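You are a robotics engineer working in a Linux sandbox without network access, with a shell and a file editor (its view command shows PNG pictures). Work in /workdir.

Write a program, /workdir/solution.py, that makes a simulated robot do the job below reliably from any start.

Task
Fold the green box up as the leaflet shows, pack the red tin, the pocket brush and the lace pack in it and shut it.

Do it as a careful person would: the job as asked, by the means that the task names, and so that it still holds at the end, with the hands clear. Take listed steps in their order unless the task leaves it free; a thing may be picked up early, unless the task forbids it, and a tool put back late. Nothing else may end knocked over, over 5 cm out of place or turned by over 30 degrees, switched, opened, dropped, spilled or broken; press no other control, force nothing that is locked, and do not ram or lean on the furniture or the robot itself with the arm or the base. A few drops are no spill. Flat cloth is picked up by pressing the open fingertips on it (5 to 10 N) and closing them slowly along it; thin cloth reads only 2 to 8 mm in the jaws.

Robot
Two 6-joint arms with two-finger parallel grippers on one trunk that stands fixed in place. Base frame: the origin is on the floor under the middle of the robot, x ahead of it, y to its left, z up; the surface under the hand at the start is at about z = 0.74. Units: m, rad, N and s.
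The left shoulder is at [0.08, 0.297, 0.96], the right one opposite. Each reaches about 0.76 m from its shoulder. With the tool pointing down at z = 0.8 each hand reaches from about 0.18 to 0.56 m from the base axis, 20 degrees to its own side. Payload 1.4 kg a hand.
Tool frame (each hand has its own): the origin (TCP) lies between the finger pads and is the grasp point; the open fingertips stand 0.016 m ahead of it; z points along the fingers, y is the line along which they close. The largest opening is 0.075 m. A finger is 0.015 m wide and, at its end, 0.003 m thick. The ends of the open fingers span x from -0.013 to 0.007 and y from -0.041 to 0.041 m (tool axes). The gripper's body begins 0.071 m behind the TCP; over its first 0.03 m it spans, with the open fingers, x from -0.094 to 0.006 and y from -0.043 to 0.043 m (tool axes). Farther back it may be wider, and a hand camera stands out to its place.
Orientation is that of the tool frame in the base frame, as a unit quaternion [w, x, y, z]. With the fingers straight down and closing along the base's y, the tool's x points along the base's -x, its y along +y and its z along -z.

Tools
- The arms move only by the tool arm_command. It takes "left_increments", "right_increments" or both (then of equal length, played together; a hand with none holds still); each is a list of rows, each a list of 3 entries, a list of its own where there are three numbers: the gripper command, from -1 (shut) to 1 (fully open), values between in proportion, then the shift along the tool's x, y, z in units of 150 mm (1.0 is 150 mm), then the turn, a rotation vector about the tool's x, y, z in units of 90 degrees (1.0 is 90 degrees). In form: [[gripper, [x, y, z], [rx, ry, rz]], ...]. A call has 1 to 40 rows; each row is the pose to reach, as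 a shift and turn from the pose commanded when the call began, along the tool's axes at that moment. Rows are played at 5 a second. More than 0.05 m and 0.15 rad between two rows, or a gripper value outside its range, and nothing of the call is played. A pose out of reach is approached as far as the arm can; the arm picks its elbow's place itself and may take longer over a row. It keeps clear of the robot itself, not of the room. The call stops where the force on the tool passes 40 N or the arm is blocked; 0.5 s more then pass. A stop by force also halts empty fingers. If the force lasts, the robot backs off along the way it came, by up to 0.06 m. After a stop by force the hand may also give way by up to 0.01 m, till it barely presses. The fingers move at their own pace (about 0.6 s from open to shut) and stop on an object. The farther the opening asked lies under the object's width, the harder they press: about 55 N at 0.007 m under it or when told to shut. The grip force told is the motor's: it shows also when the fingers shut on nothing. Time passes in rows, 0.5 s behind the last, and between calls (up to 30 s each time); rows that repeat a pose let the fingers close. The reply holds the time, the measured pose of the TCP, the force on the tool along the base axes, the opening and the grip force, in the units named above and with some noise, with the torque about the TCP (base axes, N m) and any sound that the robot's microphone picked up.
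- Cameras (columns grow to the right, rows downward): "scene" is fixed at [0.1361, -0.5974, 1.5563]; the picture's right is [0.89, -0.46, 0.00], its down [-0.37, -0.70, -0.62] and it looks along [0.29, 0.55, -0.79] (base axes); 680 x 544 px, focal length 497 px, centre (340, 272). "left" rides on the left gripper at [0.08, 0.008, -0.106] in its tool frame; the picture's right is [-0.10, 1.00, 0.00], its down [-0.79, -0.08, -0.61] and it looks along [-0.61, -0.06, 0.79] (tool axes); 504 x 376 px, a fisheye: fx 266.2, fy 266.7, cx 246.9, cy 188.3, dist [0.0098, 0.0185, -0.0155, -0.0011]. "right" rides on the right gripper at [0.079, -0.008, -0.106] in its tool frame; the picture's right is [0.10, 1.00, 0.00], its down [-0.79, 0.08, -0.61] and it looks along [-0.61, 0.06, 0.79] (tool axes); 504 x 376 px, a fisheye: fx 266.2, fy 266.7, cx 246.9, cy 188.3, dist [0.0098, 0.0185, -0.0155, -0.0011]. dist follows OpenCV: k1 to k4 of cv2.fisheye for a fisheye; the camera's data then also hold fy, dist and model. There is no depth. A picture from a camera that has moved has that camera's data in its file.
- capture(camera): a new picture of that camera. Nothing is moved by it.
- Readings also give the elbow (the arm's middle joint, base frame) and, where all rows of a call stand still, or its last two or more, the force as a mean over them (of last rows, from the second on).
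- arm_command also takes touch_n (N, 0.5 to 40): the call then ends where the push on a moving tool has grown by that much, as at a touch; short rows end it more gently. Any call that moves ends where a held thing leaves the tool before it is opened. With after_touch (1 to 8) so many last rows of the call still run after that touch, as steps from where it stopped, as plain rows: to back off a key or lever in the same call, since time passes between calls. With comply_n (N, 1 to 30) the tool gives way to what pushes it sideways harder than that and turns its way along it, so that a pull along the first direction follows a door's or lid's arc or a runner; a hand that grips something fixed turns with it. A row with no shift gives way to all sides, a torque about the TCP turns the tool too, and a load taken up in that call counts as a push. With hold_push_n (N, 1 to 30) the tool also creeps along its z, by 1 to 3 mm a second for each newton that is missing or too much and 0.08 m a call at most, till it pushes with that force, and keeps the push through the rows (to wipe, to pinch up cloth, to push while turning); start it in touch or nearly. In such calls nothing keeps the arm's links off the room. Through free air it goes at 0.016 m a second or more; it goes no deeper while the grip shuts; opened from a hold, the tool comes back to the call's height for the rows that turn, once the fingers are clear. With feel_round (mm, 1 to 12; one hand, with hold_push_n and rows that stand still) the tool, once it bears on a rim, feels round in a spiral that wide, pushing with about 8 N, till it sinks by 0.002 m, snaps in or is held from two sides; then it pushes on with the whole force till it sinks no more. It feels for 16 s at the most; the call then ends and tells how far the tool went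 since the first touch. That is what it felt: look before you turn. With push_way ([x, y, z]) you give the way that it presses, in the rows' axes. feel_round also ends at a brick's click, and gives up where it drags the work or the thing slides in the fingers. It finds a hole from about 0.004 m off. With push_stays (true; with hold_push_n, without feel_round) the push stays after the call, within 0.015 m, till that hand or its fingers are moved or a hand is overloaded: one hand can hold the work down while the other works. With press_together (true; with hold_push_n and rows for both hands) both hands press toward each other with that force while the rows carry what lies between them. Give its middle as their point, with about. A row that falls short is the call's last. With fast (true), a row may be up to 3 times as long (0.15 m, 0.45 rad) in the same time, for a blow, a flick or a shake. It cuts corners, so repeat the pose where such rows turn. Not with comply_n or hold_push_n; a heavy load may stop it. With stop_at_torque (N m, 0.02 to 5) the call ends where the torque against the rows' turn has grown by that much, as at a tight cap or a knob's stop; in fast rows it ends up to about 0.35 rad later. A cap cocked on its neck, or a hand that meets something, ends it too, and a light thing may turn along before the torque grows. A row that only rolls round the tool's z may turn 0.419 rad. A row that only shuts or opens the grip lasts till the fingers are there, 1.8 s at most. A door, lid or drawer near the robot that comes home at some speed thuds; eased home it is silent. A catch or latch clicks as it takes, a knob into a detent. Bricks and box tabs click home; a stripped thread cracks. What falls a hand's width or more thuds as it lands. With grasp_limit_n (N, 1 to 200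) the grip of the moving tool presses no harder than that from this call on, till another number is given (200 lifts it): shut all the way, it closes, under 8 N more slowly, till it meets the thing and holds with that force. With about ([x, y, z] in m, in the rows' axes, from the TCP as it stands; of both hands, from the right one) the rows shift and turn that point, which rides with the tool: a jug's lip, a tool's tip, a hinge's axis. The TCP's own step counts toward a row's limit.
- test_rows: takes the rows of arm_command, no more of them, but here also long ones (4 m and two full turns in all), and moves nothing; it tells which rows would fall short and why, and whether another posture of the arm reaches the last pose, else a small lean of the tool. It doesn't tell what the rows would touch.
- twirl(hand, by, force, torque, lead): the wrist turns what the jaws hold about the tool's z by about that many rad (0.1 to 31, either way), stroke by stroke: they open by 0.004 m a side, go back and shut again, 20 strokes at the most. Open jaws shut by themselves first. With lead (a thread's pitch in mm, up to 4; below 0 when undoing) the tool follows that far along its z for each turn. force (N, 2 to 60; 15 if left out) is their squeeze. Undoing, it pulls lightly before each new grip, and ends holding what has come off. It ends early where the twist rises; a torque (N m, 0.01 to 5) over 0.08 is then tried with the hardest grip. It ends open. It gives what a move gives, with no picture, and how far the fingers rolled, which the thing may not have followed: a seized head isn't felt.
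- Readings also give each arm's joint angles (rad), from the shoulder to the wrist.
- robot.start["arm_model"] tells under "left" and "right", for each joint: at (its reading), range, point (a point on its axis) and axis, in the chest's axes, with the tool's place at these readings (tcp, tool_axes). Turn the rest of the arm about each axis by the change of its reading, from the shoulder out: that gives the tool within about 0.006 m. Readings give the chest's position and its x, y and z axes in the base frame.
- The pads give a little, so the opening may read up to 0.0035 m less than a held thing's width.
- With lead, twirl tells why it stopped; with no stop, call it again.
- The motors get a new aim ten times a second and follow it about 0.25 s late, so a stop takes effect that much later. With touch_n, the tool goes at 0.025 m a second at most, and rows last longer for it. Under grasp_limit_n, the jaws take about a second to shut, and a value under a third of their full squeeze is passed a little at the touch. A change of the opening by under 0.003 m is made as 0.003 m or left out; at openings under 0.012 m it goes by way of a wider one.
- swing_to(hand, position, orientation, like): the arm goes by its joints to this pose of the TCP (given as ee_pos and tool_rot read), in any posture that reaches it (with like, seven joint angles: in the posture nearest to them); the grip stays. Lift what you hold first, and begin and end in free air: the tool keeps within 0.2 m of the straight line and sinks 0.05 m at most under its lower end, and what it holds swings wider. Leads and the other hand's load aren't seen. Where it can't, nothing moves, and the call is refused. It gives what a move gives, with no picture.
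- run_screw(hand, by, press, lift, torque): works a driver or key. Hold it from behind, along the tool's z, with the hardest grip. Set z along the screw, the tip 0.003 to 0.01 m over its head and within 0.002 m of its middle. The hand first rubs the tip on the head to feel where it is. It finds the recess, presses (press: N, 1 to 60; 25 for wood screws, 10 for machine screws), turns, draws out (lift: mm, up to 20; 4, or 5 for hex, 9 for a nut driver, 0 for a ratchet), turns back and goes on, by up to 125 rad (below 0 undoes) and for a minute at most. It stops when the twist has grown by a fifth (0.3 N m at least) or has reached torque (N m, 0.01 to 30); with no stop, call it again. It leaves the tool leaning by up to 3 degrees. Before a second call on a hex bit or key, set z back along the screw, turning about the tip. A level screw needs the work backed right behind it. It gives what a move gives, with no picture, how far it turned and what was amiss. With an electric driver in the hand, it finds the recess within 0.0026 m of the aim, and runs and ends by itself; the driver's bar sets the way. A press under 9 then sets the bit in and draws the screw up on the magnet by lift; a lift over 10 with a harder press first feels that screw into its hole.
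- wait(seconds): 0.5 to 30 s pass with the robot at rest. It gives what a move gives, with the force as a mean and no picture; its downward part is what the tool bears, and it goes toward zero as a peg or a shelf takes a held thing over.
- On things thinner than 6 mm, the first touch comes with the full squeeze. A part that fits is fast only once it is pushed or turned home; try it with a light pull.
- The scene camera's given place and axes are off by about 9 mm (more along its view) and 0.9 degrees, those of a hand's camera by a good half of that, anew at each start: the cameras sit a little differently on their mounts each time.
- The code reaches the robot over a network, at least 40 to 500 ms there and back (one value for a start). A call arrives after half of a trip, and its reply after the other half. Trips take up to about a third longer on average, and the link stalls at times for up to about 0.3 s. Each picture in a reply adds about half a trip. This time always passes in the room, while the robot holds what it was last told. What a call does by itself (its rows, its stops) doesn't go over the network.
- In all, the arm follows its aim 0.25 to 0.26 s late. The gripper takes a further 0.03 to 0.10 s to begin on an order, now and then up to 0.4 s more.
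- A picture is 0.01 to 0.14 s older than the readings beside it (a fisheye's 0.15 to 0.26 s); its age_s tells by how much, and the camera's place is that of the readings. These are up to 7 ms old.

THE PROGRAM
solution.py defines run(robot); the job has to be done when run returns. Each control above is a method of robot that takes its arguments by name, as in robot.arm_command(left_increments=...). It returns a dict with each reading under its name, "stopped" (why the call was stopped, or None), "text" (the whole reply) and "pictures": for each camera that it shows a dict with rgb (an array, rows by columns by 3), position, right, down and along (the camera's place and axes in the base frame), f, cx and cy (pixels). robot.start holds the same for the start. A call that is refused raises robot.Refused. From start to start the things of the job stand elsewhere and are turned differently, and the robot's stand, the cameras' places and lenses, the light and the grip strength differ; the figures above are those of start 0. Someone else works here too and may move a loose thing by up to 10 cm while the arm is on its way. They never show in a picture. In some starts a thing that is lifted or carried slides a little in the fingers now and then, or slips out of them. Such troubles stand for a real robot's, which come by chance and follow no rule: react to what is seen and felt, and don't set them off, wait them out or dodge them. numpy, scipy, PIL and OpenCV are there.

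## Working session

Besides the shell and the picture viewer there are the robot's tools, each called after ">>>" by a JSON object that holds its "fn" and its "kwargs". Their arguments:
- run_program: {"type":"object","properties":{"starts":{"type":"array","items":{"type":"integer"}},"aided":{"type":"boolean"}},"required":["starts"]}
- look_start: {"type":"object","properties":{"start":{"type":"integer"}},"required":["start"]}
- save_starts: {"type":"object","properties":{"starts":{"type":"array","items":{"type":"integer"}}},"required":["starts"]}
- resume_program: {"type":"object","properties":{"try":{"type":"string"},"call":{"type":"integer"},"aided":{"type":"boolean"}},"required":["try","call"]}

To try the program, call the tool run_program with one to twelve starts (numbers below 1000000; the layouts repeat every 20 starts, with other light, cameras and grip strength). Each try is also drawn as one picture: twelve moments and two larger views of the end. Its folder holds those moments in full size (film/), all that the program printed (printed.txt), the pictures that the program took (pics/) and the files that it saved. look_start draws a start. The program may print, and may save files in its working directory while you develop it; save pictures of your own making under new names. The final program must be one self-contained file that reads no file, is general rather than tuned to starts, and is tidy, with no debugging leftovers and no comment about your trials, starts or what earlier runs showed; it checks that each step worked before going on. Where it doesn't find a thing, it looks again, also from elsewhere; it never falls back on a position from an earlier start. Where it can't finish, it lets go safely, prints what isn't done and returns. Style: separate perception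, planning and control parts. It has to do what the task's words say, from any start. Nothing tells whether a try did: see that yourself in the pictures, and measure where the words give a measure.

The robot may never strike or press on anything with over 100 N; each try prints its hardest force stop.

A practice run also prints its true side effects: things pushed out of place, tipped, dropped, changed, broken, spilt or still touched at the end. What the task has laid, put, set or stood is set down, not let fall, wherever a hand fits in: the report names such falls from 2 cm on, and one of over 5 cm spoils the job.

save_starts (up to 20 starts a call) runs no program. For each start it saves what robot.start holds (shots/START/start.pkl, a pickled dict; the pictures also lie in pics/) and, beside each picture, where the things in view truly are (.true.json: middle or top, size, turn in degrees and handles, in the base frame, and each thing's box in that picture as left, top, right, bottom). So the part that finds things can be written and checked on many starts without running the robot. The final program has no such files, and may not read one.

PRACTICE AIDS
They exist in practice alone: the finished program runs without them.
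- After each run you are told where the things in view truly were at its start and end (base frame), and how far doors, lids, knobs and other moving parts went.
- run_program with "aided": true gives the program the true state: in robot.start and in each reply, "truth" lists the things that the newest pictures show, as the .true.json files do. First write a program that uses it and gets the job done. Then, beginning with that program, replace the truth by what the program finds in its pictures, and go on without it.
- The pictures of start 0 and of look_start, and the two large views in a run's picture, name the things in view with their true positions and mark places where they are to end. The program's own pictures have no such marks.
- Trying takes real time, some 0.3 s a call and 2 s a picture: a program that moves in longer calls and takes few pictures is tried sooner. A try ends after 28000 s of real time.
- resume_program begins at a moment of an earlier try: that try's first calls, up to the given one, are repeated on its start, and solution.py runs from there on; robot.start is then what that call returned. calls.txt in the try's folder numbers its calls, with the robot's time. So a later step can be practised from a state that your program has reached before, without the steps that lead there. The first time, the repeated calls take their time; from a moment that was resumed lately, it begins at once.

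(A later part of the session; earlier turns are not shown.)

View /tmp/m.png

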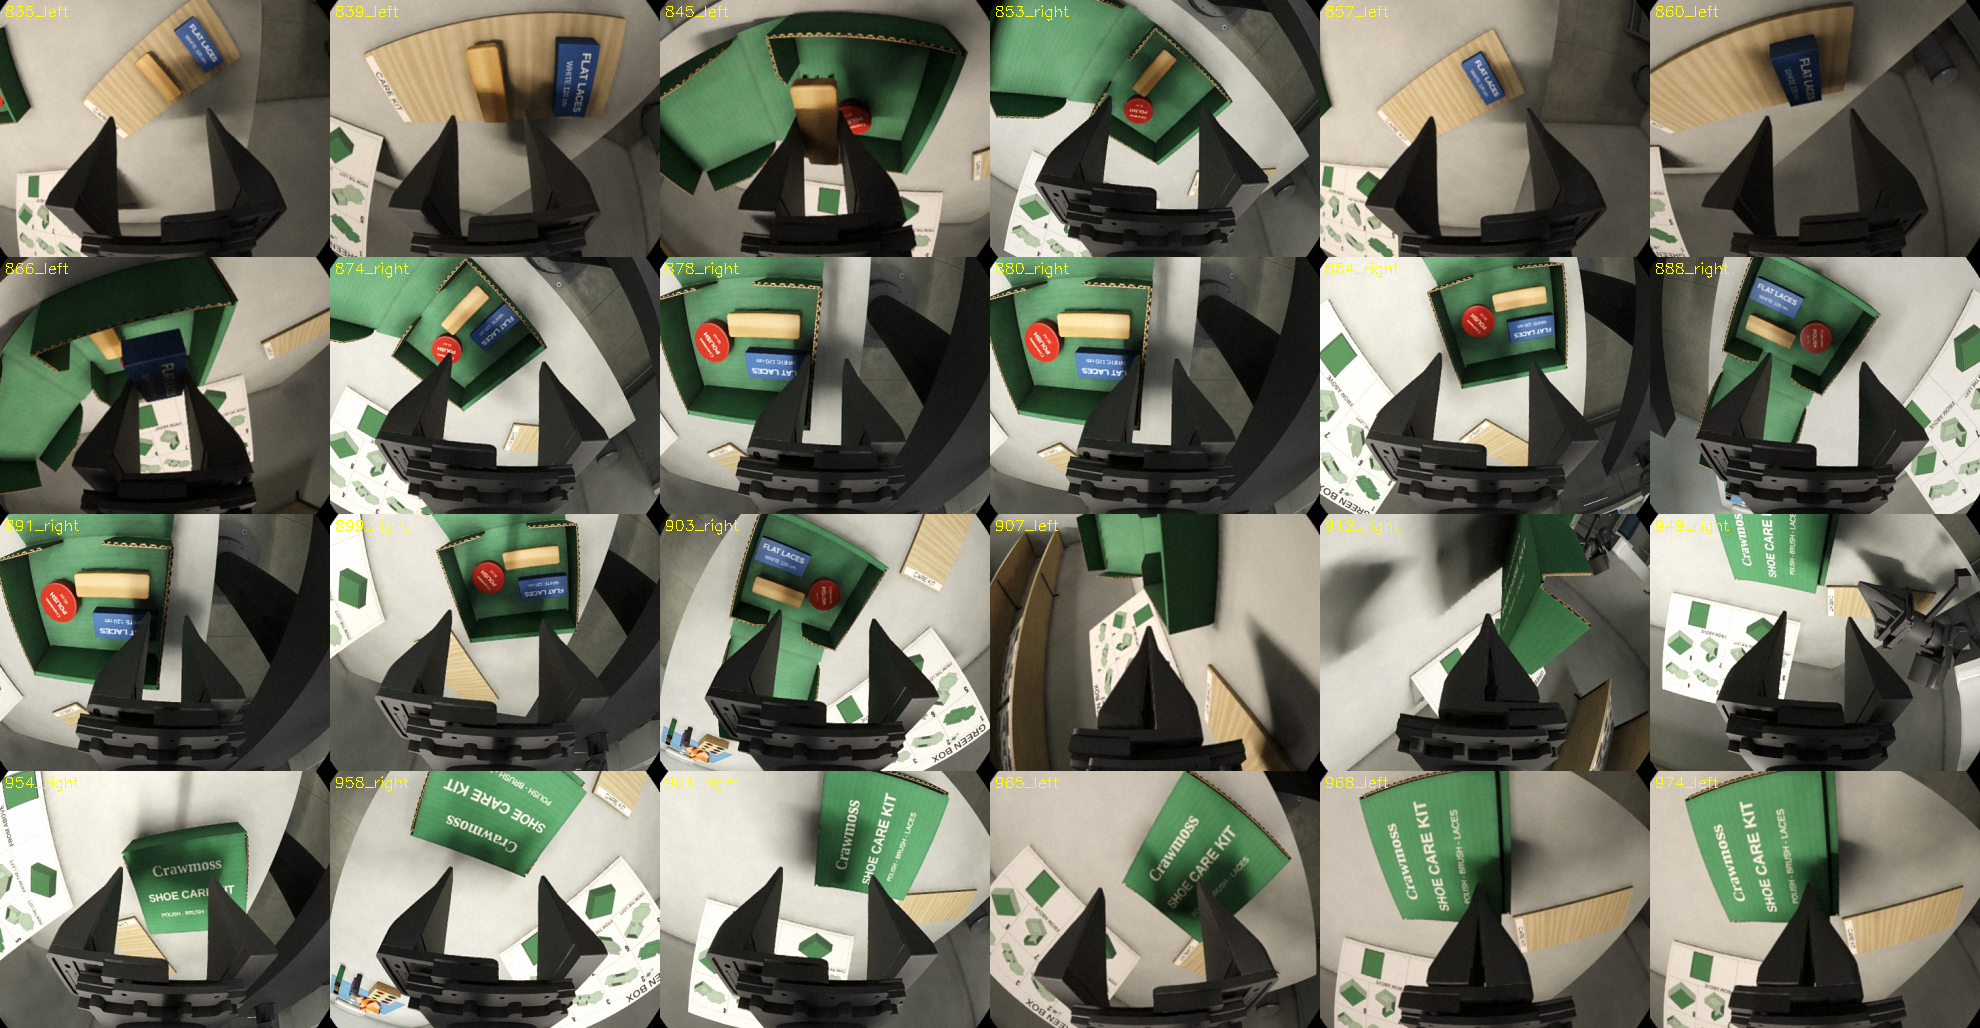

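```bash
cd /workdir && ls && wc -l src/*.py && diff -rq src dev/src_075; cat src/i_job.py
```

```text
__pycache__
ck
dev
pics
runs
shots
sights
solution.py
src
start0
v
   131 src/a_geometry.py
   127 src/b_arm.py
   144 src/c_box.py
   472 src/d_vision.py
   315 src/e_planning.py
   332 src/f_folds.py
   205 src/g_actions.py
   188 src/h_control.py
   436 src/i_job.py
  2350 total
Files src/b_arm.py and dev/src_075/b_arm.py differ
Files src/d_vision.py and dev/src_075/d_vision.py differ
Files src/e_planning.py and dev/src_075/e_planning.py differ
Files src/h_control.py and dev/src_075/h_control.py differ
Files src/i_job.py and dev/src_075/i_job.py differ
# =============================================================================
# The job
# =============================================================================

# Where the box is best worked on (x, y, yaw) with its lid to the right; turned or mirrored if the lid lies to the left.
WALL_STATION, FRONT_STATION, LID_STATION = (0.378, -0.215, 195), (0.37, -0.08, 170), (0.39, -0.10, 178)
GOODS_SPOTS = [np.array([x, y, TABLE_Z]) for x, y in ((0.5, 0.25), (0.33, 0.35), (0.35, 0.1), (0.6, 0.05), (0.45, -0.4))]
BOX_SPOTS = [np.array([x, y, TABLE_Z]) for x, y in ((0.42, -0.4), (0.45, -0.15), (0.42, 0.15))]
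SPRUNG_LID = {"back": 50, "lid": 42}  # where a lid that was nearly shut springs back to
COMFORT = 0.5  # a plan worth less than this is a reason to slide the box to a better place
SLANT_SHORTFALL = 8 * MM  # a slanted hand comes down short of an item by this times the sine of its slant


class Job:
    def __init__(self, robot):
        self.arms = Arms(robot)
        self.cameras, self.planner = Cameras(self.arms), Planner(self.arms)
        self.parked = {hand: parking(hand, robot.start["pictures"]["scene"]["position"]) for hand in HANDS}
        self.station, self.board, self.locked, self.doubted, self.slips = WALL_STATION, None, [], Pose(), 0

    @property
    def box(self):
        return self.planner.box

    # ----- moving about

    def go(self, hand, way, margin=0.015):
        for _ in range(3):
            if not self.arms.travel(hand, self.planner.transit(hand, way, margin)):
                return
        raise Failure("the %s hand's way is blocked" % hand)

    def park(self, *hands):
        for hand in hands:
            if np.linalg.norm(self.arms.pose(hand).p - self.parked[hand].p) > 0.04:
                self.go(hand, Way(self.parked[hand], MAX_GAP))

    def look_from(self, hand, target, bearing, **stance):
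        way = self.planner.viewpoint(hand, target, bearing, **stance)
        if way is None:
            return []
        self.park(other(hand))
        return [] if self.arms.travel(hand, self.planner.transit(hand, way, 0.028)) else [self.cameras.look(hand)]

    def look_at(self, spot, aside=0.0):
        hand = nearer_hand(spot)
        return self.look_from(hand, spot, bearing_of(spot - ARM_BASE[hand]) + aside)

    # ----- finding things

    def survey(self):
        """Finds the blank, calibrates both arms and the scene camera on it, and maps what stands near."""
        first = [self.cameras.view(name, picture) for name, picture in self.arms.robot.start["pictures"].items()]
        self.planner.set_box(search_blank(first) or Box(Pose()))
        if not any(self.measure_blank(earlier) for earlier in (first, [], [])) and self.cameras.scene is None:
            raise Failure("the flat box cannot be made out")
        self.check_board()

    def find_blank(self, scene, earlier):
        """A coarse pose of the blank from the scene picture, or if need be from the hands' pictures too."""
        blank = search_blank([scene]) or search_blank([scene] + earlier)
        return blank or search_blank([scene] + [view for spot in BOX_SPOTS for view in self.look_at(spot)])

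    def overview(self):
        self.park(*HANDS)
        return self.cameras.look("scene")

    def measure_blank(self, earlier):
        """One round of the survey. Returns False if the blank was not seen well or did not lie still."""
        self.cameras.scene = None
        scene = self.overview()
        blank = self.find_blank(scene, earlier)
        if blank is None:
            return False
        self.planner.set_box(blank)
        self.map_table(earlier + [scene])
        views = [view for hand in HANDS for view in self.circle(hand)]
        again = self.overview()
        self.cameras.learn_tints(views + [scene, again])
        calibrated = calibrate(views, blank)
        if calibrated is None:
            return False
        self.arms.recalibrate(calibrated[0])
        self.planner.set_box(calibrated[1])
        self.cameras.scene = Fit([scene], self.box, 1e-5, reaches=(24, 16, 10, 6, 4, 3)).views[0].pose
        for view in views + [scene]:
            self.cameras.place(view)
        self.map_table([scene] + views)
        return not stirred(scene, again)

    def circle(self, hand):
        """Pictures of the blank in many postures of one arm."""
        base, views = ARM_BASE[hand], []
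        spots = sorted((self.box.at(0, y, 0) for y in (-110, 0, 130, 220)), key=lambda spot: np.linalg.norm(spot - base))
        for k, (roll, lean, pitch, distance) in enumerate(((-80, -15, 0, 0.27), (-70, 12, 15, 0.22), (0, 20, 20, 0.3),
                                                           (5, -15, 0, 0.23), (75, -20, 10, 0.3), (80, 15, 0, 0.24))):
            for spot in spots[k % 3::-1]:
                seen = self.look_from(hand, spot, bearing_of(spot - base) + roll, lean=lean, pitch=pitch, distance=distance)
                views += seen
                if seen:
                    break
        return views

    def map_table(self, views):
        self.map_board(views)
        leaflet = find_leaflet(views)
        if leaflet:
            middle = leaflet @ Pose((0.045, 0, LEAFLET[1] / 2 - 0.03))
            self.planner.slabs["leaflet"] = Slab(middle, (0.1, *(LEAFLET + [0.02, 0.08])))

    def map_board(self, views):
        board = find_board(views)
        if board:
            self.board = board
            self.planner.slabs["board"] = Slab(board.shifted(-UP * BOARD[2] / 2), BOARD + [0, BOARD_LABEL, 0])
            self.planner.slabs["goods"] = Slab(board.shifted(UP * 0.011), (0.095, 0.25, 0.022))
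        return board

    def check_board(self):
        """Takes a near look at the goods' board, searching the table for it if need be."""
        for spot in ([self.board.p] if self.board else []) + GOODS_SPOTS:
            views = self.look_at(spot, -25)
            if self.map_board(views):
                self.map_board(views + self.look_at(self.board.p, 25))
                return
        raise Failure("the goods are nowhere to be seen")

    def observe(self, hand, worked, *outcomes):
        """Looks at the box from two sides, and from more if need be, until its model fits the pictures.

        If it may have been moved or its lid may have sprung up, a first look is taken before the hand moves.
        """
        guesses, views, fit = [*outcomes, self.box], [], None
        sprung = [self.box.folded(SPRUNG_LID)] if worked[0] == "lid" else []
        if sprung or not outcomes:
            glances = [self.cameras.look(eye) for eye in (hand, "scene")]
            guesses.insert(0, track(glances, guesses + sprung, worked, self.locked).box)
        self.planner.set_box(*guesses)
        ahead = wrap(2 * self.box.pose.yaw()) / 2
        nearer = math.copysign(70, wrap(self.arms.pose(hand).yaw() + 180 - ahead))
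        for eye, aside in itertools.product((hand, other(hand)), (nearer, -nearer, 0)):
            along = self.box.pose.inverse()(self.box.crease(worked[0]).p)[1] / MM
            seen = self.look_from(eye, self.box.at(0, 0.85 * along, 20) + turn(UP, ahead)[:, 0] * 0.035, ahead + aside)
            views += seen + ([self.cameras.look("scene")] if seen and not views else [])
            if seen and len(views) > 2:
                fit = track(views, guesses + sprung, worked, self.locked)
                if fit.sound and (fit.doubt.get(worked[0], 0) < 2 and max(fit.doubt.values(), default=0) < 6 or len(views) > 4):
                    break
                self.planner.set_box(fit.box, *guesses)
        if not fit or not fit.sound:
            raise Failure("the box cannot be made out")
        self.planner.set_box(fit.box)

    def drift(self, hand):
        """The small shift from the model to the box as a hand sees it from close by, or None if it has been moved."""
        loose = {name: 1.5 for name in HINGES if abs(self.box.angles[name]) > 8}
        fit = Fit([self.cameras.look(hand)], self.box, 0.004, loose, (12, 8, 5, 3))
        shift, tool = fit.box.pose @ self.box.pose.inverse(), self.arms.pose(hand)
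        if fit.matched > 0.45 * fit.expected - 3 and tool.apart(shift @ tool, 0.05) < 7.5 * MM:
            return shift
        checked, self.doubted = self.doubted.apart(self.box.pose) < 5 * MM, self.box.pose
        return Pose() if checked else None

    def find(self, name):
        """Looks for an item, first where it should be, and notes all the goods in sight."""
        slabs = self.planner.slabs
        spots = [slabs[name].pose.p if name in slabs else self.board.p, *np.linspace(self.box.pose.p, self.board.p, 3)]
        for aside, spot in [*itertools.product((0, 70, -70), spots), *itertools.product((0,), GOODS_SPOTS)]:
            for view in self.look_at(spot, aside):
                found = {each: find_item(view, each, spot, self.box, self.board) for each in GOODS}
                slabs.update({each: Slab(pose, GOODS[each]) for each, pose in found.items() if pose})
                if found[name]:
                    return
        raise Failure("the %s is nowhere to be seen" % name)

    def item_drift(self, hand, name):
        """The shift from an item's model to the item as a hand sees it from close by, or None if it is gone."""
        model = self.planner.slabs[name].pose
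        seen = find_item(self.cameras.look(hand), name, model.p, self.box, self.board)
        if seen is None:
            return None
        shortfall = self.arms.pose(hand).R[:, 2] * [1, 1, 0] * SLANT_SHORTFALL
        seen = Pose(seen.p + shortfall, turn(UP, wrap(2 * (seen.yaw() - model.yaw())) / 2) @ model.R)
        self.planner.slabs[name] = Slab(seen, GOODS[name])
        return seen @ model.inverse() if seen.apart(model, 0.04) < 25 * MM else None

    # ----- doing one step

    def approach(self, hand, strokes, margin=0.015):
        """Takes a hand to where some strokes begin and fits them to the box as seen from there; None if it is gone."""
        self.go(hand, strokes[0].ways[0], margin)
        shift = self.drift(hand)
        return shift and [stroke.moved(shift) for stroke in strokes]

    def perform(self, plan):
        """Carries out a plan. Returns False if the box was no longer where the plan has it."""
        hand, helper = plan.hand, other(plan.hand)
        self.park(hand if plan.pin else helper)
        pin = self.approach(helper, plan.pin) if plan.pin else []
        if pin is None:
            return False
        pinned = pin and plan.option.pins.during.stop or len(plan.strokes)
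        slipped = bool(self.arms.play(helper, pin[:2])) and self.arms.pose(helper).apart(pin[1].ways[-1].pose, 0) > 5 * MM
        self.slips += slipped
        strokes = None if slipped else self.approach(hand, plan.strokes)
        stopped = strokes and self.arms.play(hand, strokes[:pinned])
        self.arms.play(helper, pin[2:])
        if stopped or strokes and self.arms.play(hand, strokes[pinned:]):
            self.arms.let_go(hand)
        return bool(strokes)

    def attempt(self, plan, worked, outcome):
        """Carries out a plan and looks at what came of it."""
        performed = self.perform(plan)
        self.observe(plan.hand, worked, *[outcome] * performed)
        return performed

    def slide(self, goal):
        """Slides the box to a pose by one of its standing sides, in stages if need be."""
        for _ in range(5):
            if goal.apart(self.box.pose) < 0.014:
                return
            stages = [self.box.pose.towards(goal, share) for share in (1.0, 0.6, 0.35, 0.2)]
            plans = ((stage, self.planner.plan(drag_action(self.box, stage), least))
                     for least in (0.5, 0.2) for stage in stages)
            stage, plan = next((found for found in plans if found[1]), (None, None))
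            if plan is None:
                return
            self.attempt(plan, SIDES, Box(stage, self.box.angles))

    def station_pose(self):
        x, y, yaw = self.station
        if self.box.pose.R[0, 0] > 0:
            y, yaw = (y, yaw - 180) if self.station == WALL_STATION else (-y, 180 - yaw)
        return Pose.planar(x, y, TABLE_Z, yaw)

    def move_to(self, station):
        self.station = station
        self.slide(next(self.planner.places(self.station_pose()), self.box.pose))

    def prepare(self, make, avoid=()):
        """Plans an action, first sliding the box to a better place for it if that is needed and possible."""
        def fresh():
            action = make(self.box)
            for index in avoid:
                action.options[index % len(action.options)].penalty += 0.3
            return action

        for _ in range(2):
            action = fresh()
            plan = self.planner.plan(action, 0.05)
            best, goal = plan.worth + 0.1 if plan else -np.inf, None
            if best >= COMFORT + 0.1 or not handles(self.box):
                break
            for pose in itertools.islice(self.planner.places(self.station_pose()), 500):
                there = self.planner.plan(action, max(best, 0.2), pose, enough=0.85)
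                if there and there.worth > best:
                    best, goal = there.worth, pose
                if best >= COMFORT + 0.2:
                    break
            if goal is None:
                break
            self.slide(goal)
        else:
            plan = self.planner.plan(fresh(), 0.05)
        if plan is None:
            raise Failure("neither hand can reach to %s" % action.name)
        return plan

    def work(self, what, done, make, hinges, tries=7):
        """Repeats an action, differently if it did not help, until it has had its effect."""
        failed = {}
        for _ in range(tries):
            if done():
                return
            before = self.box.angles[hinges[0]]
            plan = self.prepare(make, failed.get(make(self.box).name, ()))
            if self.attempt(plan, hinges, self.box.folded(plan.outcome)) and self.box.angles[hinges[0]] < before + 4:
                failed.setdefault(plan.action.name, []).append(plan.action.options.index(plan.option))
        if not done():
            raise Failure("%s: it stands at %.0f degrees" % (what, self.box.angles[hinges[0]]))

    def crease(self, name, least):
        self.work("folding the " + title(name), lambda: self.box.angles[name] >= least,
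                  lambda box: crease_action(box, name), family(name), 10)

    # ----- the steps

    def raise_sides(self):
        def ease(name):
            plan = self.planner.plan(crease_action(self.box, name))
            return plan.worth if plan else -1

        first, second = sorted(SIDES, key=ease, reverse=True)
        self.crease(first, 56)
        self.move_to(WALL_STATION)
        self.crease(second, 86)
        self.crease(first, 86)

    def turn_in(self, ears, least):
        for name in ears:
            self.work("turning in the " + title(name), lambda: self.box.angles[name] >= least,
                      lambda box: ear_action(box, name), [name, PANELS[name].parent])

    def turn_ears(self):
        self.turn_in(BACK_EARS + FRONT_EARS, 83)
        self.turn_in(FRONT_EARS, 79)

    def roll_front(self):
        self.crease("inner", 14)
        self.station, self.arms.clicks = FRONT_STATION, 0
        for force in (21, 26, 30, 30):
            self.work("rolling the front wall over", lambda: self.box.angles["front"] >= HOOKED, roll_action, FRONT)
            seated = self.attempt(self.prepare(lambda box: seat_action(box, force)), FRONT, self.box)
            if seated and self.box.angles["front"] >= HOOKED:
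                if self.arms.clicks >= 2:
                    break
                self.attempt(self.prepare(roll_action), FRONT, self.box)
        if self.box.angles["front"] < HOOKED:
            raise Failure("the front wall does not stay up")
        if self.arms.clicks < 2:
            print("The front wall's tabs were not heard to click home.")
        self.locked = FRONT + SIDES
        self.planner.set_box(self.box.folded(dict.fromkeys(self.locked, 90)))

    def crease_lid(self):
        self.move_to(LID_STATION)
        self.crease("flap", 62)
        for name in WINGS:
            self.crease(name, 88)

    def raise_back(self):
        self.turn_in(BACK_EARS, 79)
        self.work("lifting the lid", lambda: self.box.angles["back"] >= 11, lift_action, LID[:3] + BACK_EARS)
        self.work("raising the back wall", lambda: self.box.angles["back"] >= 30, raise_action, LID[:3] + BACK_EARS)

    def pack(self):
        self.check_board()
        del self.planner.slabs["goods"]
        for name in GOODS:
            with contextlib.suppress(Failure):
                self.pack_item(name)
        for name in GOODS:
            if name not in self.planner.slabs or not self.packed(name):
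                self.pack_item(name)

    def packed(self, name, slack=0.0):
        """Whether an item lies in the box, clear of where the wings and the flap go in."""
        pose, half = self.box.pose.inverse() @ self.planner.slabs[name].pose, GOODS[name][:2] / 2
        extent = half if name == "red tin" else abs(pose.R[:2, :2]) @ half
        return np.all(abs(pose.p[:2] - [0, 5 * MM]) + extent < np.array([83, 72]) * MM + slack)

    def make_way(self, name):
        """Slides the box to where an item can be both taken and put into it. Returns whether there is such a place."""
        for pose in itertools.islice(self.planner.places(self.station_pose()), 0, 1200, 8):
            if plan_transfer(self.planner.with_box(Box(pose, self.box.angles)), name, 0.25)[1]:
                self.slide(pose)
                return True
        return False

    def pack_item(self, name):
        self.find(name)
        for _ in range(8):
            if self.packed(name):
                return
            worth, taking, grip = plan_transfer(self.planner, name, -0.3)
            if taking is None and self.packed(name, 15 * MM):
                return
            raking = worth < 0.15 and self.planner.plan(rake_action(self.planner.slabs, name), 0.05)
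            if worth < 0.15 and not raking:
                if self.make_way(name):
                    continue
                raking = self.planner.plan(rake_action(self.planner.slabs, name, 20 * MM), 0.05)
            if not raking and not taking:
                raise Failure("the %s is out of reach" % name)
            self.transfer(name, raking or taking, None if raking else grip)
        if not self.packed(name):
            raise Failure("the %s does not get into the box" % name)

    def transfer(self, name, taking, grip):
        """Takes an item into the box, or without a grip only rakes it nearer, and looks where it then lies."""
        hand = taking.hand
        self.park(other(hand))
        self.go(hand, taking.strokes[0].ways[0])
        shift = self.item_drift(hand, name)
        if shift:
            if self.planner.rate(hand, taking.strokes, taking.action.touched, shift=shift) < 0:
                return
            stopped = self.arms.play(hand, [stroke.moved(shift) for stroke in taking.strokes])
            if stopped or grip and not self.set_down(hand, name, grip):
                self.arms.let_go(hand)
        self.find(name)

    def set_down(self, hand, name, grip):
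        """Sets a held item down in the box, or else back where it lay. Returns False if it is lost or the hand stopped."""
        origin = self.planner.slabs.pop(name).pose
        for _ in range(3):
            setting = self.arms.holding(hand) and self.planner.plan(put_action(self.box, name, hand, grip), -0.2)
            strokes = setting and self.approach(hand, setting.strokes, 0.04)
            if strokes or not setting:
                break
            self.observe(hand, LID[:3])
        if not self.arms.holding(hand):
            return False
        if not strokes:
            strokes = put(origin @ grip.inverse(), GOODS[name][1])
            self.go(hand, strokes[0].ways[0], 0.04)
        self.planner.slabs[name] = Slab(strokes[1].ways[0].pose @ grip, GOODS[name])
        return not self.arms.play(hand, strokes)

    def shut(self):
        for name in GOODS:
            self.planner.slabs.pop(name, None)
        self.slips = 0
        self.work("shutting the lid", lambda: self.box.angles["lid"] + self.box.angles["back"] > 174,
                  lambda box: shut_action(box, self.slips), ["lid", "back", "flap"])


def run(robot):
    job = Job(robot)
    steps = [("finding the box", job.survey), ("sides up", job.raise_sides), ("ears in", job.turn_ears),
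             ("front wall", job.roll_front), ("flap and wings", job.crease_lid), ("back wall", job.raise_back),
             ("packing", job.pack), ("shutting", job.shut)]
    for count, (_, step) in enumerate(steps):
        try:
            step()
        except (Failure, robot.Refused) as trouble:
            print("Stopped: %s. Not done: %s." % (trouble, ", ".join(name for name, _ in steps[count:])))
            break
    for hand in HANDS:
        try:
            job.park(hand)
        except (Failure, robot.Refused) as trouble:
            print("The %s hand could not be taken back: %s." % (hand, trouble))
```

```bash
cd /workdir && cat src/g_actions.py
```

```text
# =============================================================================
# Planning: the options for each step
# =============================================================================

SIDES = [("side", 1), ("side", -1)]
WINGS = [("wing", 1), ("wing", -1)]
FRONT_EARS = [("front ear", 1), ("front ear", -1)]
BACK_EARS = [("back ear", 1), ("back ear", -1)]
FRONT = ["front", "rim", "inner"] + FRONT_EARS
LID = ["back", "lid", "flap"] + WINGS
SPINS = (0, 90, 180, 270)
EASY_REACH = 0.535


def both(*values):
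    return [sign * value for value in values for sign in ((1, -1) if value else (1,))]


def handles(box):
    """The walls by which the box can be slid about."""
    return [name for name in SIDES if box.angles[name] > 55]


def stances(box, name, spins, tilts, alongs, per_degree=1 / 150):
    creases = {along: box.crease(name, along) for along in alongs}
    return [(abs(tilt) * per_degree + abs(along) / 400, Stance(creases[along], spin, tilt))
            for spin, tilt, along in itertools.product(spins, tilts, alongs)]


def presses(box, spots, leans, tilts, spins, force, drag=0.0, hold=0.0):
    """Options for pressing on a spot of the box, the hand leaning over to its front; earlier values are preferred."""
    def make(spot, lean, tilt, spin):
        R = box.pose.R @ turn((1, 0, 0), lean) @ turn((0, 1, 0), tilt) @ axes_zy(-UP, (1, 0, 0)) @ turn(UP, spin)
        return pin(R, box.at(*spot), force, box.way(0, 1, 0) * drag, hold)

    return [Option(k / 40 + j / 20 + abs(tilt) / 200, make, spot, lean, tilt, spin)
            for (k, spot), (j, lean), tilt, spin in itertools.product(enumerate(spots), enumerate(leans), tilts, spins)]


def pry_action(box, name):
    return Action("pry", [Option(penalty + (50 - lean) / 33, pry, stance, PANELS[name].length, box.angles[name], lean)
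                          for penalty, stance in stances(box, name, (0, 180), both(0, 7, 15), both(0, 20), 1 / 18)
                          for lean in (50, 42, 35)], family(name), {name: 21})


def swing_action(box, name, tops):
    return Action("swing", [Option(penalty + (tops[0] - top) / 120, raise_and_swing, stance, PANELS[name].length,
                                   box.angles[name], top, outcome={name: KEEP * top + 2})
                            for penalty, stance in stances(box, name, (0, 180), both(0, 20, 35), both(0, 25))
                            for top in tops], family(name))


def press_action(box, name):
    return Action("press", [Option(penalty, press_over, stance, PANELS[name].length, box.angles[name], 150)
                            for penalty, stance in stances(box, name, (90, -90), both(0, 20), both(0, 20))],
                  family(name), dict.fromkeys(family(name), -18) | {name: 90})


def fold_over_action(box, name):
    length, angle = PANELS[name].length, box.angles[name]
    return Action("fold", [Option(penalty + (38 - lean) / 50, fold_over, stance, length, angle, 158, lean)
                           for penalty, stance in stances(box, name, (0, 180), both(0, 15), both(0, 20))
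                           for lean in (38, 32)], family(name), {name: 93})


def crease_action(box, name):
    """The next stage in creasing a panel that lies on the table. The card keeps only part of each fold."""
    angle = box.angles[name]
    if angle < 14:
        return pry_action(box, name)
    if name in SIDES:
        tops = (140,) if handles(box) else (140, 130, 120, 112)
        return swing_action(box, name, tops) if angle < 77 else press_action(box, name)
    if name in WINGS:
        return swing_action(box, name, (128, 120)) if angle < 60 else fold_over_action(box, name)
    return swing_action(box, name, (125,))


def ear_action(box, name):
    angle, up = box.angles[name], np.sign(box.crease(name).R[2, 1])
    on_rim = box.angles["front"] >= HOOKED
    spots = [(x, -78, 62) for x in both(0, 50)] if on_rim else [(0, -180, 3), (60, -185, 3), (-60, -185, 3)]
    pins = Pins(presses(box, spots, (25, 45), both(0, 25), SPINS, 7)
                + presses(box, [(0, 180, 3), (0, 250, 3)], (-25, -45), both(0, 25), SPINS, 7), FRONT + ["lid"])
    grips = [(tilt, Stance(box.crease(name, up * 8), spin, tilt - up * 90)) for spin in (0, 180) for tilt in both(0, 10, 20)]
    return Action("ear", [Option(abs(tilt) / 150 + (152 - top) / 30, roll_ear, stance, angle, top, pins=pins,
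                                 outcome={name: KEEP * top + 2})
                          for tilt, stance in grips if ear_radius(stance) < 46 for top in (152, 146, 138)],
                  [name, PANELS[name].parent])


def roll_action(box):
    pins = Pins(presses(box, [(0, 30, 3), (0, 18, 3)], (-25, -18, -32), both(0, 20), (90, 270), 11), ["base"],
                during=slice(1, -3))
    return Action("roll", [Option(penalty, roll_over, stance, box.angles["front"], box.angles["inner"], pins=pins)
                           for penalty, stance in stances(box, "front", (0, 180), both(0, 12, 25, 35), (0,))],
                  FRONT, dict.fromkeys(FRONT, 90))


def seat_action(box, force):
    spots = [(x, -76, 65) for x in both(0, 30)]
    return Action("seat", presses(box, spots, (-10, -20, 0), both(0, 20, 35), SPINS, force), FRONT)


def base_pins(box, folds):
    return Pins(presses(box, [(0, y, 3) for y in (5, -10, 20)], (25, 32, 18), both(0, 15), SPINS, 12),
                ["base"], folds)


def lift_action(box):
    pins = base_pins(box, {"back": 55})
    return Action("lift", [Option((50 - top) / 40 + abs(tilt) / 150 + abs(along) / 400, lift_lid, box, along, spin, tilt, top,
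                                  pins=pins)
                           for top, spin, tilt, along in itertools.product((50, 42), (0, 180), both(0, 15, 30), both(0, 25))],
                  LID, {"back": 18})


def raise_action(box):
    back, lid = box.angles["back"], box.angles["lid"]
    pins = {top: base_pins(box, {"back": top, "lid": lid + 12}) for top in (89, 82, 75)}
    return Action("raise", [Option(penalty + (89 - top) / 40, raise_back, stance, back, lid, top, pins=pins[top])
                            for penalty, stance in stances(box, "back", (0, 180), both(0, 15, 30), (0,))
                            for top in pins], LID, {"back": 42})


def shut_action(box, slips=0):
    if box.angles["back"] + box.angles["lid"] > 162:
        spots = [(x, -50, 65) for x in both(0, 25)]
        return Action("press shut", presses(box, spots, both(0, 15), both(0, 20), SPINS, 15, hold=5.0), LID,
                      dict.fromkeys(LID, 90))
    rim = min(2 * slips - 71, -67)
    pins = {side: Pins(presses(box, [(side * x, rim, 63) for x in (35, 48)], (70, 64, 76), both(0, 20), (90, 270), 16, 3),
                       FRONT, {"back": 90, "lid": 55}, slice(2, 5)) for side in (1, -1)}
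    return Action("shut", [Option(abs(tilt) / 150 + abs(along) / 200, shut, Stance(box.crease("back", along), spin, tilt),
                                  *(box.angles[name] for name in LID[:3]), pins=pins[np.sign(along)])
                           for spin, tilt, along in itertools.product((0, 180), both(0, 10, 20, 28), both(25, 40))],
                  LID + FRONT, dict.fromkeys(LID + BACK_EARS, 90))


def drag_action(box, goal):
    shift = goal @ box.pose.inverse()
    walls = [(name, box.angles[name]) for name in handles(box)]
    return Action("drag", [Option(penalty + abs(90 + lean - angle) / 150, carry, stance, angle, lean, shift)
                           for name, angle in walls for lean in both(0, 18) if 90 + lean - angle < 36
                           for penalty, stance in stances(box, name, (0, 180), both(0, 20, 35), both(0, 25))], SIDES)


def item_yaws(name):
    return range(0, 360, 30 if name == "red tin" else 180)


def pick_action(name, item):
    def make(yaw, tilt, lean):
        spun = Slab(item.pose @ Pose(R=turn(UP, yaw)), 2 * item.half)
        return pick(spun, spun.pose.R @ turn((1, 0, 0), lean) @ turn((0, 1, 0), tilt) @ DOWN)

    return Action("pick", [Option(abs(tilt) / 150 + abs(lean) / 50, make, yaw, tilt, lean)
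                           for yaw, tilt, lean in itertools.product(item_yaws(name), both(0, 12, 24, 34), both(0, 8))],
                  [name, "board"])


def rake_action(slabs, name, least=0.0):
    """Draws an item into easy reach, or by `least` if it is there already, as far as the other goods leave room."""
    item, hand = slabs[name], nearer_hand(slabs[name].pose.p)
    inward = (ARM_BASE[hand] - item.pose.p) * [1, 1, 0]
    way = item.pose.R[:, 1] * np.sign(item.pose.R[:, 1] @ inward)
    way = way if way @ unit(inward) > 0.6 and name != "red tin" else unit(inward)
    room = [slabs[each].distance(item.pose.p + way * item.half[1]) - 6 * MM for each in GOODS if each != name and each in slabs]
    distance = min([max(np.linalg.norm(inward) - EASY_REACH, least), *room])
    return Action("rake", [Option(tilt / 150 + abs(spin) / 900, rake, item, way, distance, tilt, spin)
                           for tilt, spin in itertools.product((10, 20, 28, 36, 44, 52), both(0, 90)) if distance > 18 * MM],
                  [name, "board"], hands=[hand])


def put_action(box, name, hand, grip):
    """`grip` is the item's pose in the tool's frame. The flat goods lie on the robot's side of the box, the tin beyond."""
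    near, size = -np.sign(box.pose.R[0, 0]), GOODS[name]
    x, y = {"red tin": (-45, 6), "pocket brush": (31, 34), "lace pack": (32, -19)}[name]

    def make(yaw, dx, dy, lean):
        tipped = turn((1, 0, 0), lean)
        lift = CARD + size[2] / 2 + size[1] / 2 * abs(tipped[2, 1])
        pose = box.pose @ Pose(((x + dx) * near * MM, (y + dy) * MM, lift), turn(UP, yaw) @ tipped)
        return put(pose @ grip.inverse(), size[1])

    shifts = [(0, 0), (0, -16), (0, 16)] if name == "red tin" else [(0, 0), (-4, 3)]
    return Action("put", [Option(math.hypot(*shift) / 200 + abs(lean) / 60, make, yaw, *shift, lean)
                          for yaw, shift, lean in itertools.product(item_yaws(name), shifts, both(0, 8, 15))],
                  ["base", name], hands=[hand])


def plan_transfer(planner, name, least):
    """The worth of the best pair of a pick and a put for an item, the plan for that pick, and the grip that it gives."""
    item, best = planner.slabs[name], (least, None, None)
    action = pick_action(name, item)
    for option, hand in itertools.product(sorted(action.options, key=lambda option: option.penalty), HANDS):
        taking = planner.plan(Action("pick", [option], action.touched, hands=[hand]), max(best[0] + option.penalty, 0.15))
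        if taking:
            grip = taking.strokes[1].ways[0].pose.inverse() @ item.pose
            setting = planner.plan(put_action(planner.box, name, hand, grip), max(best[0], 0.05))
            if setting and setting.worth > best[0]:
                best = (min(taking.worth, setting.worth), taking, grip)
    return best
```

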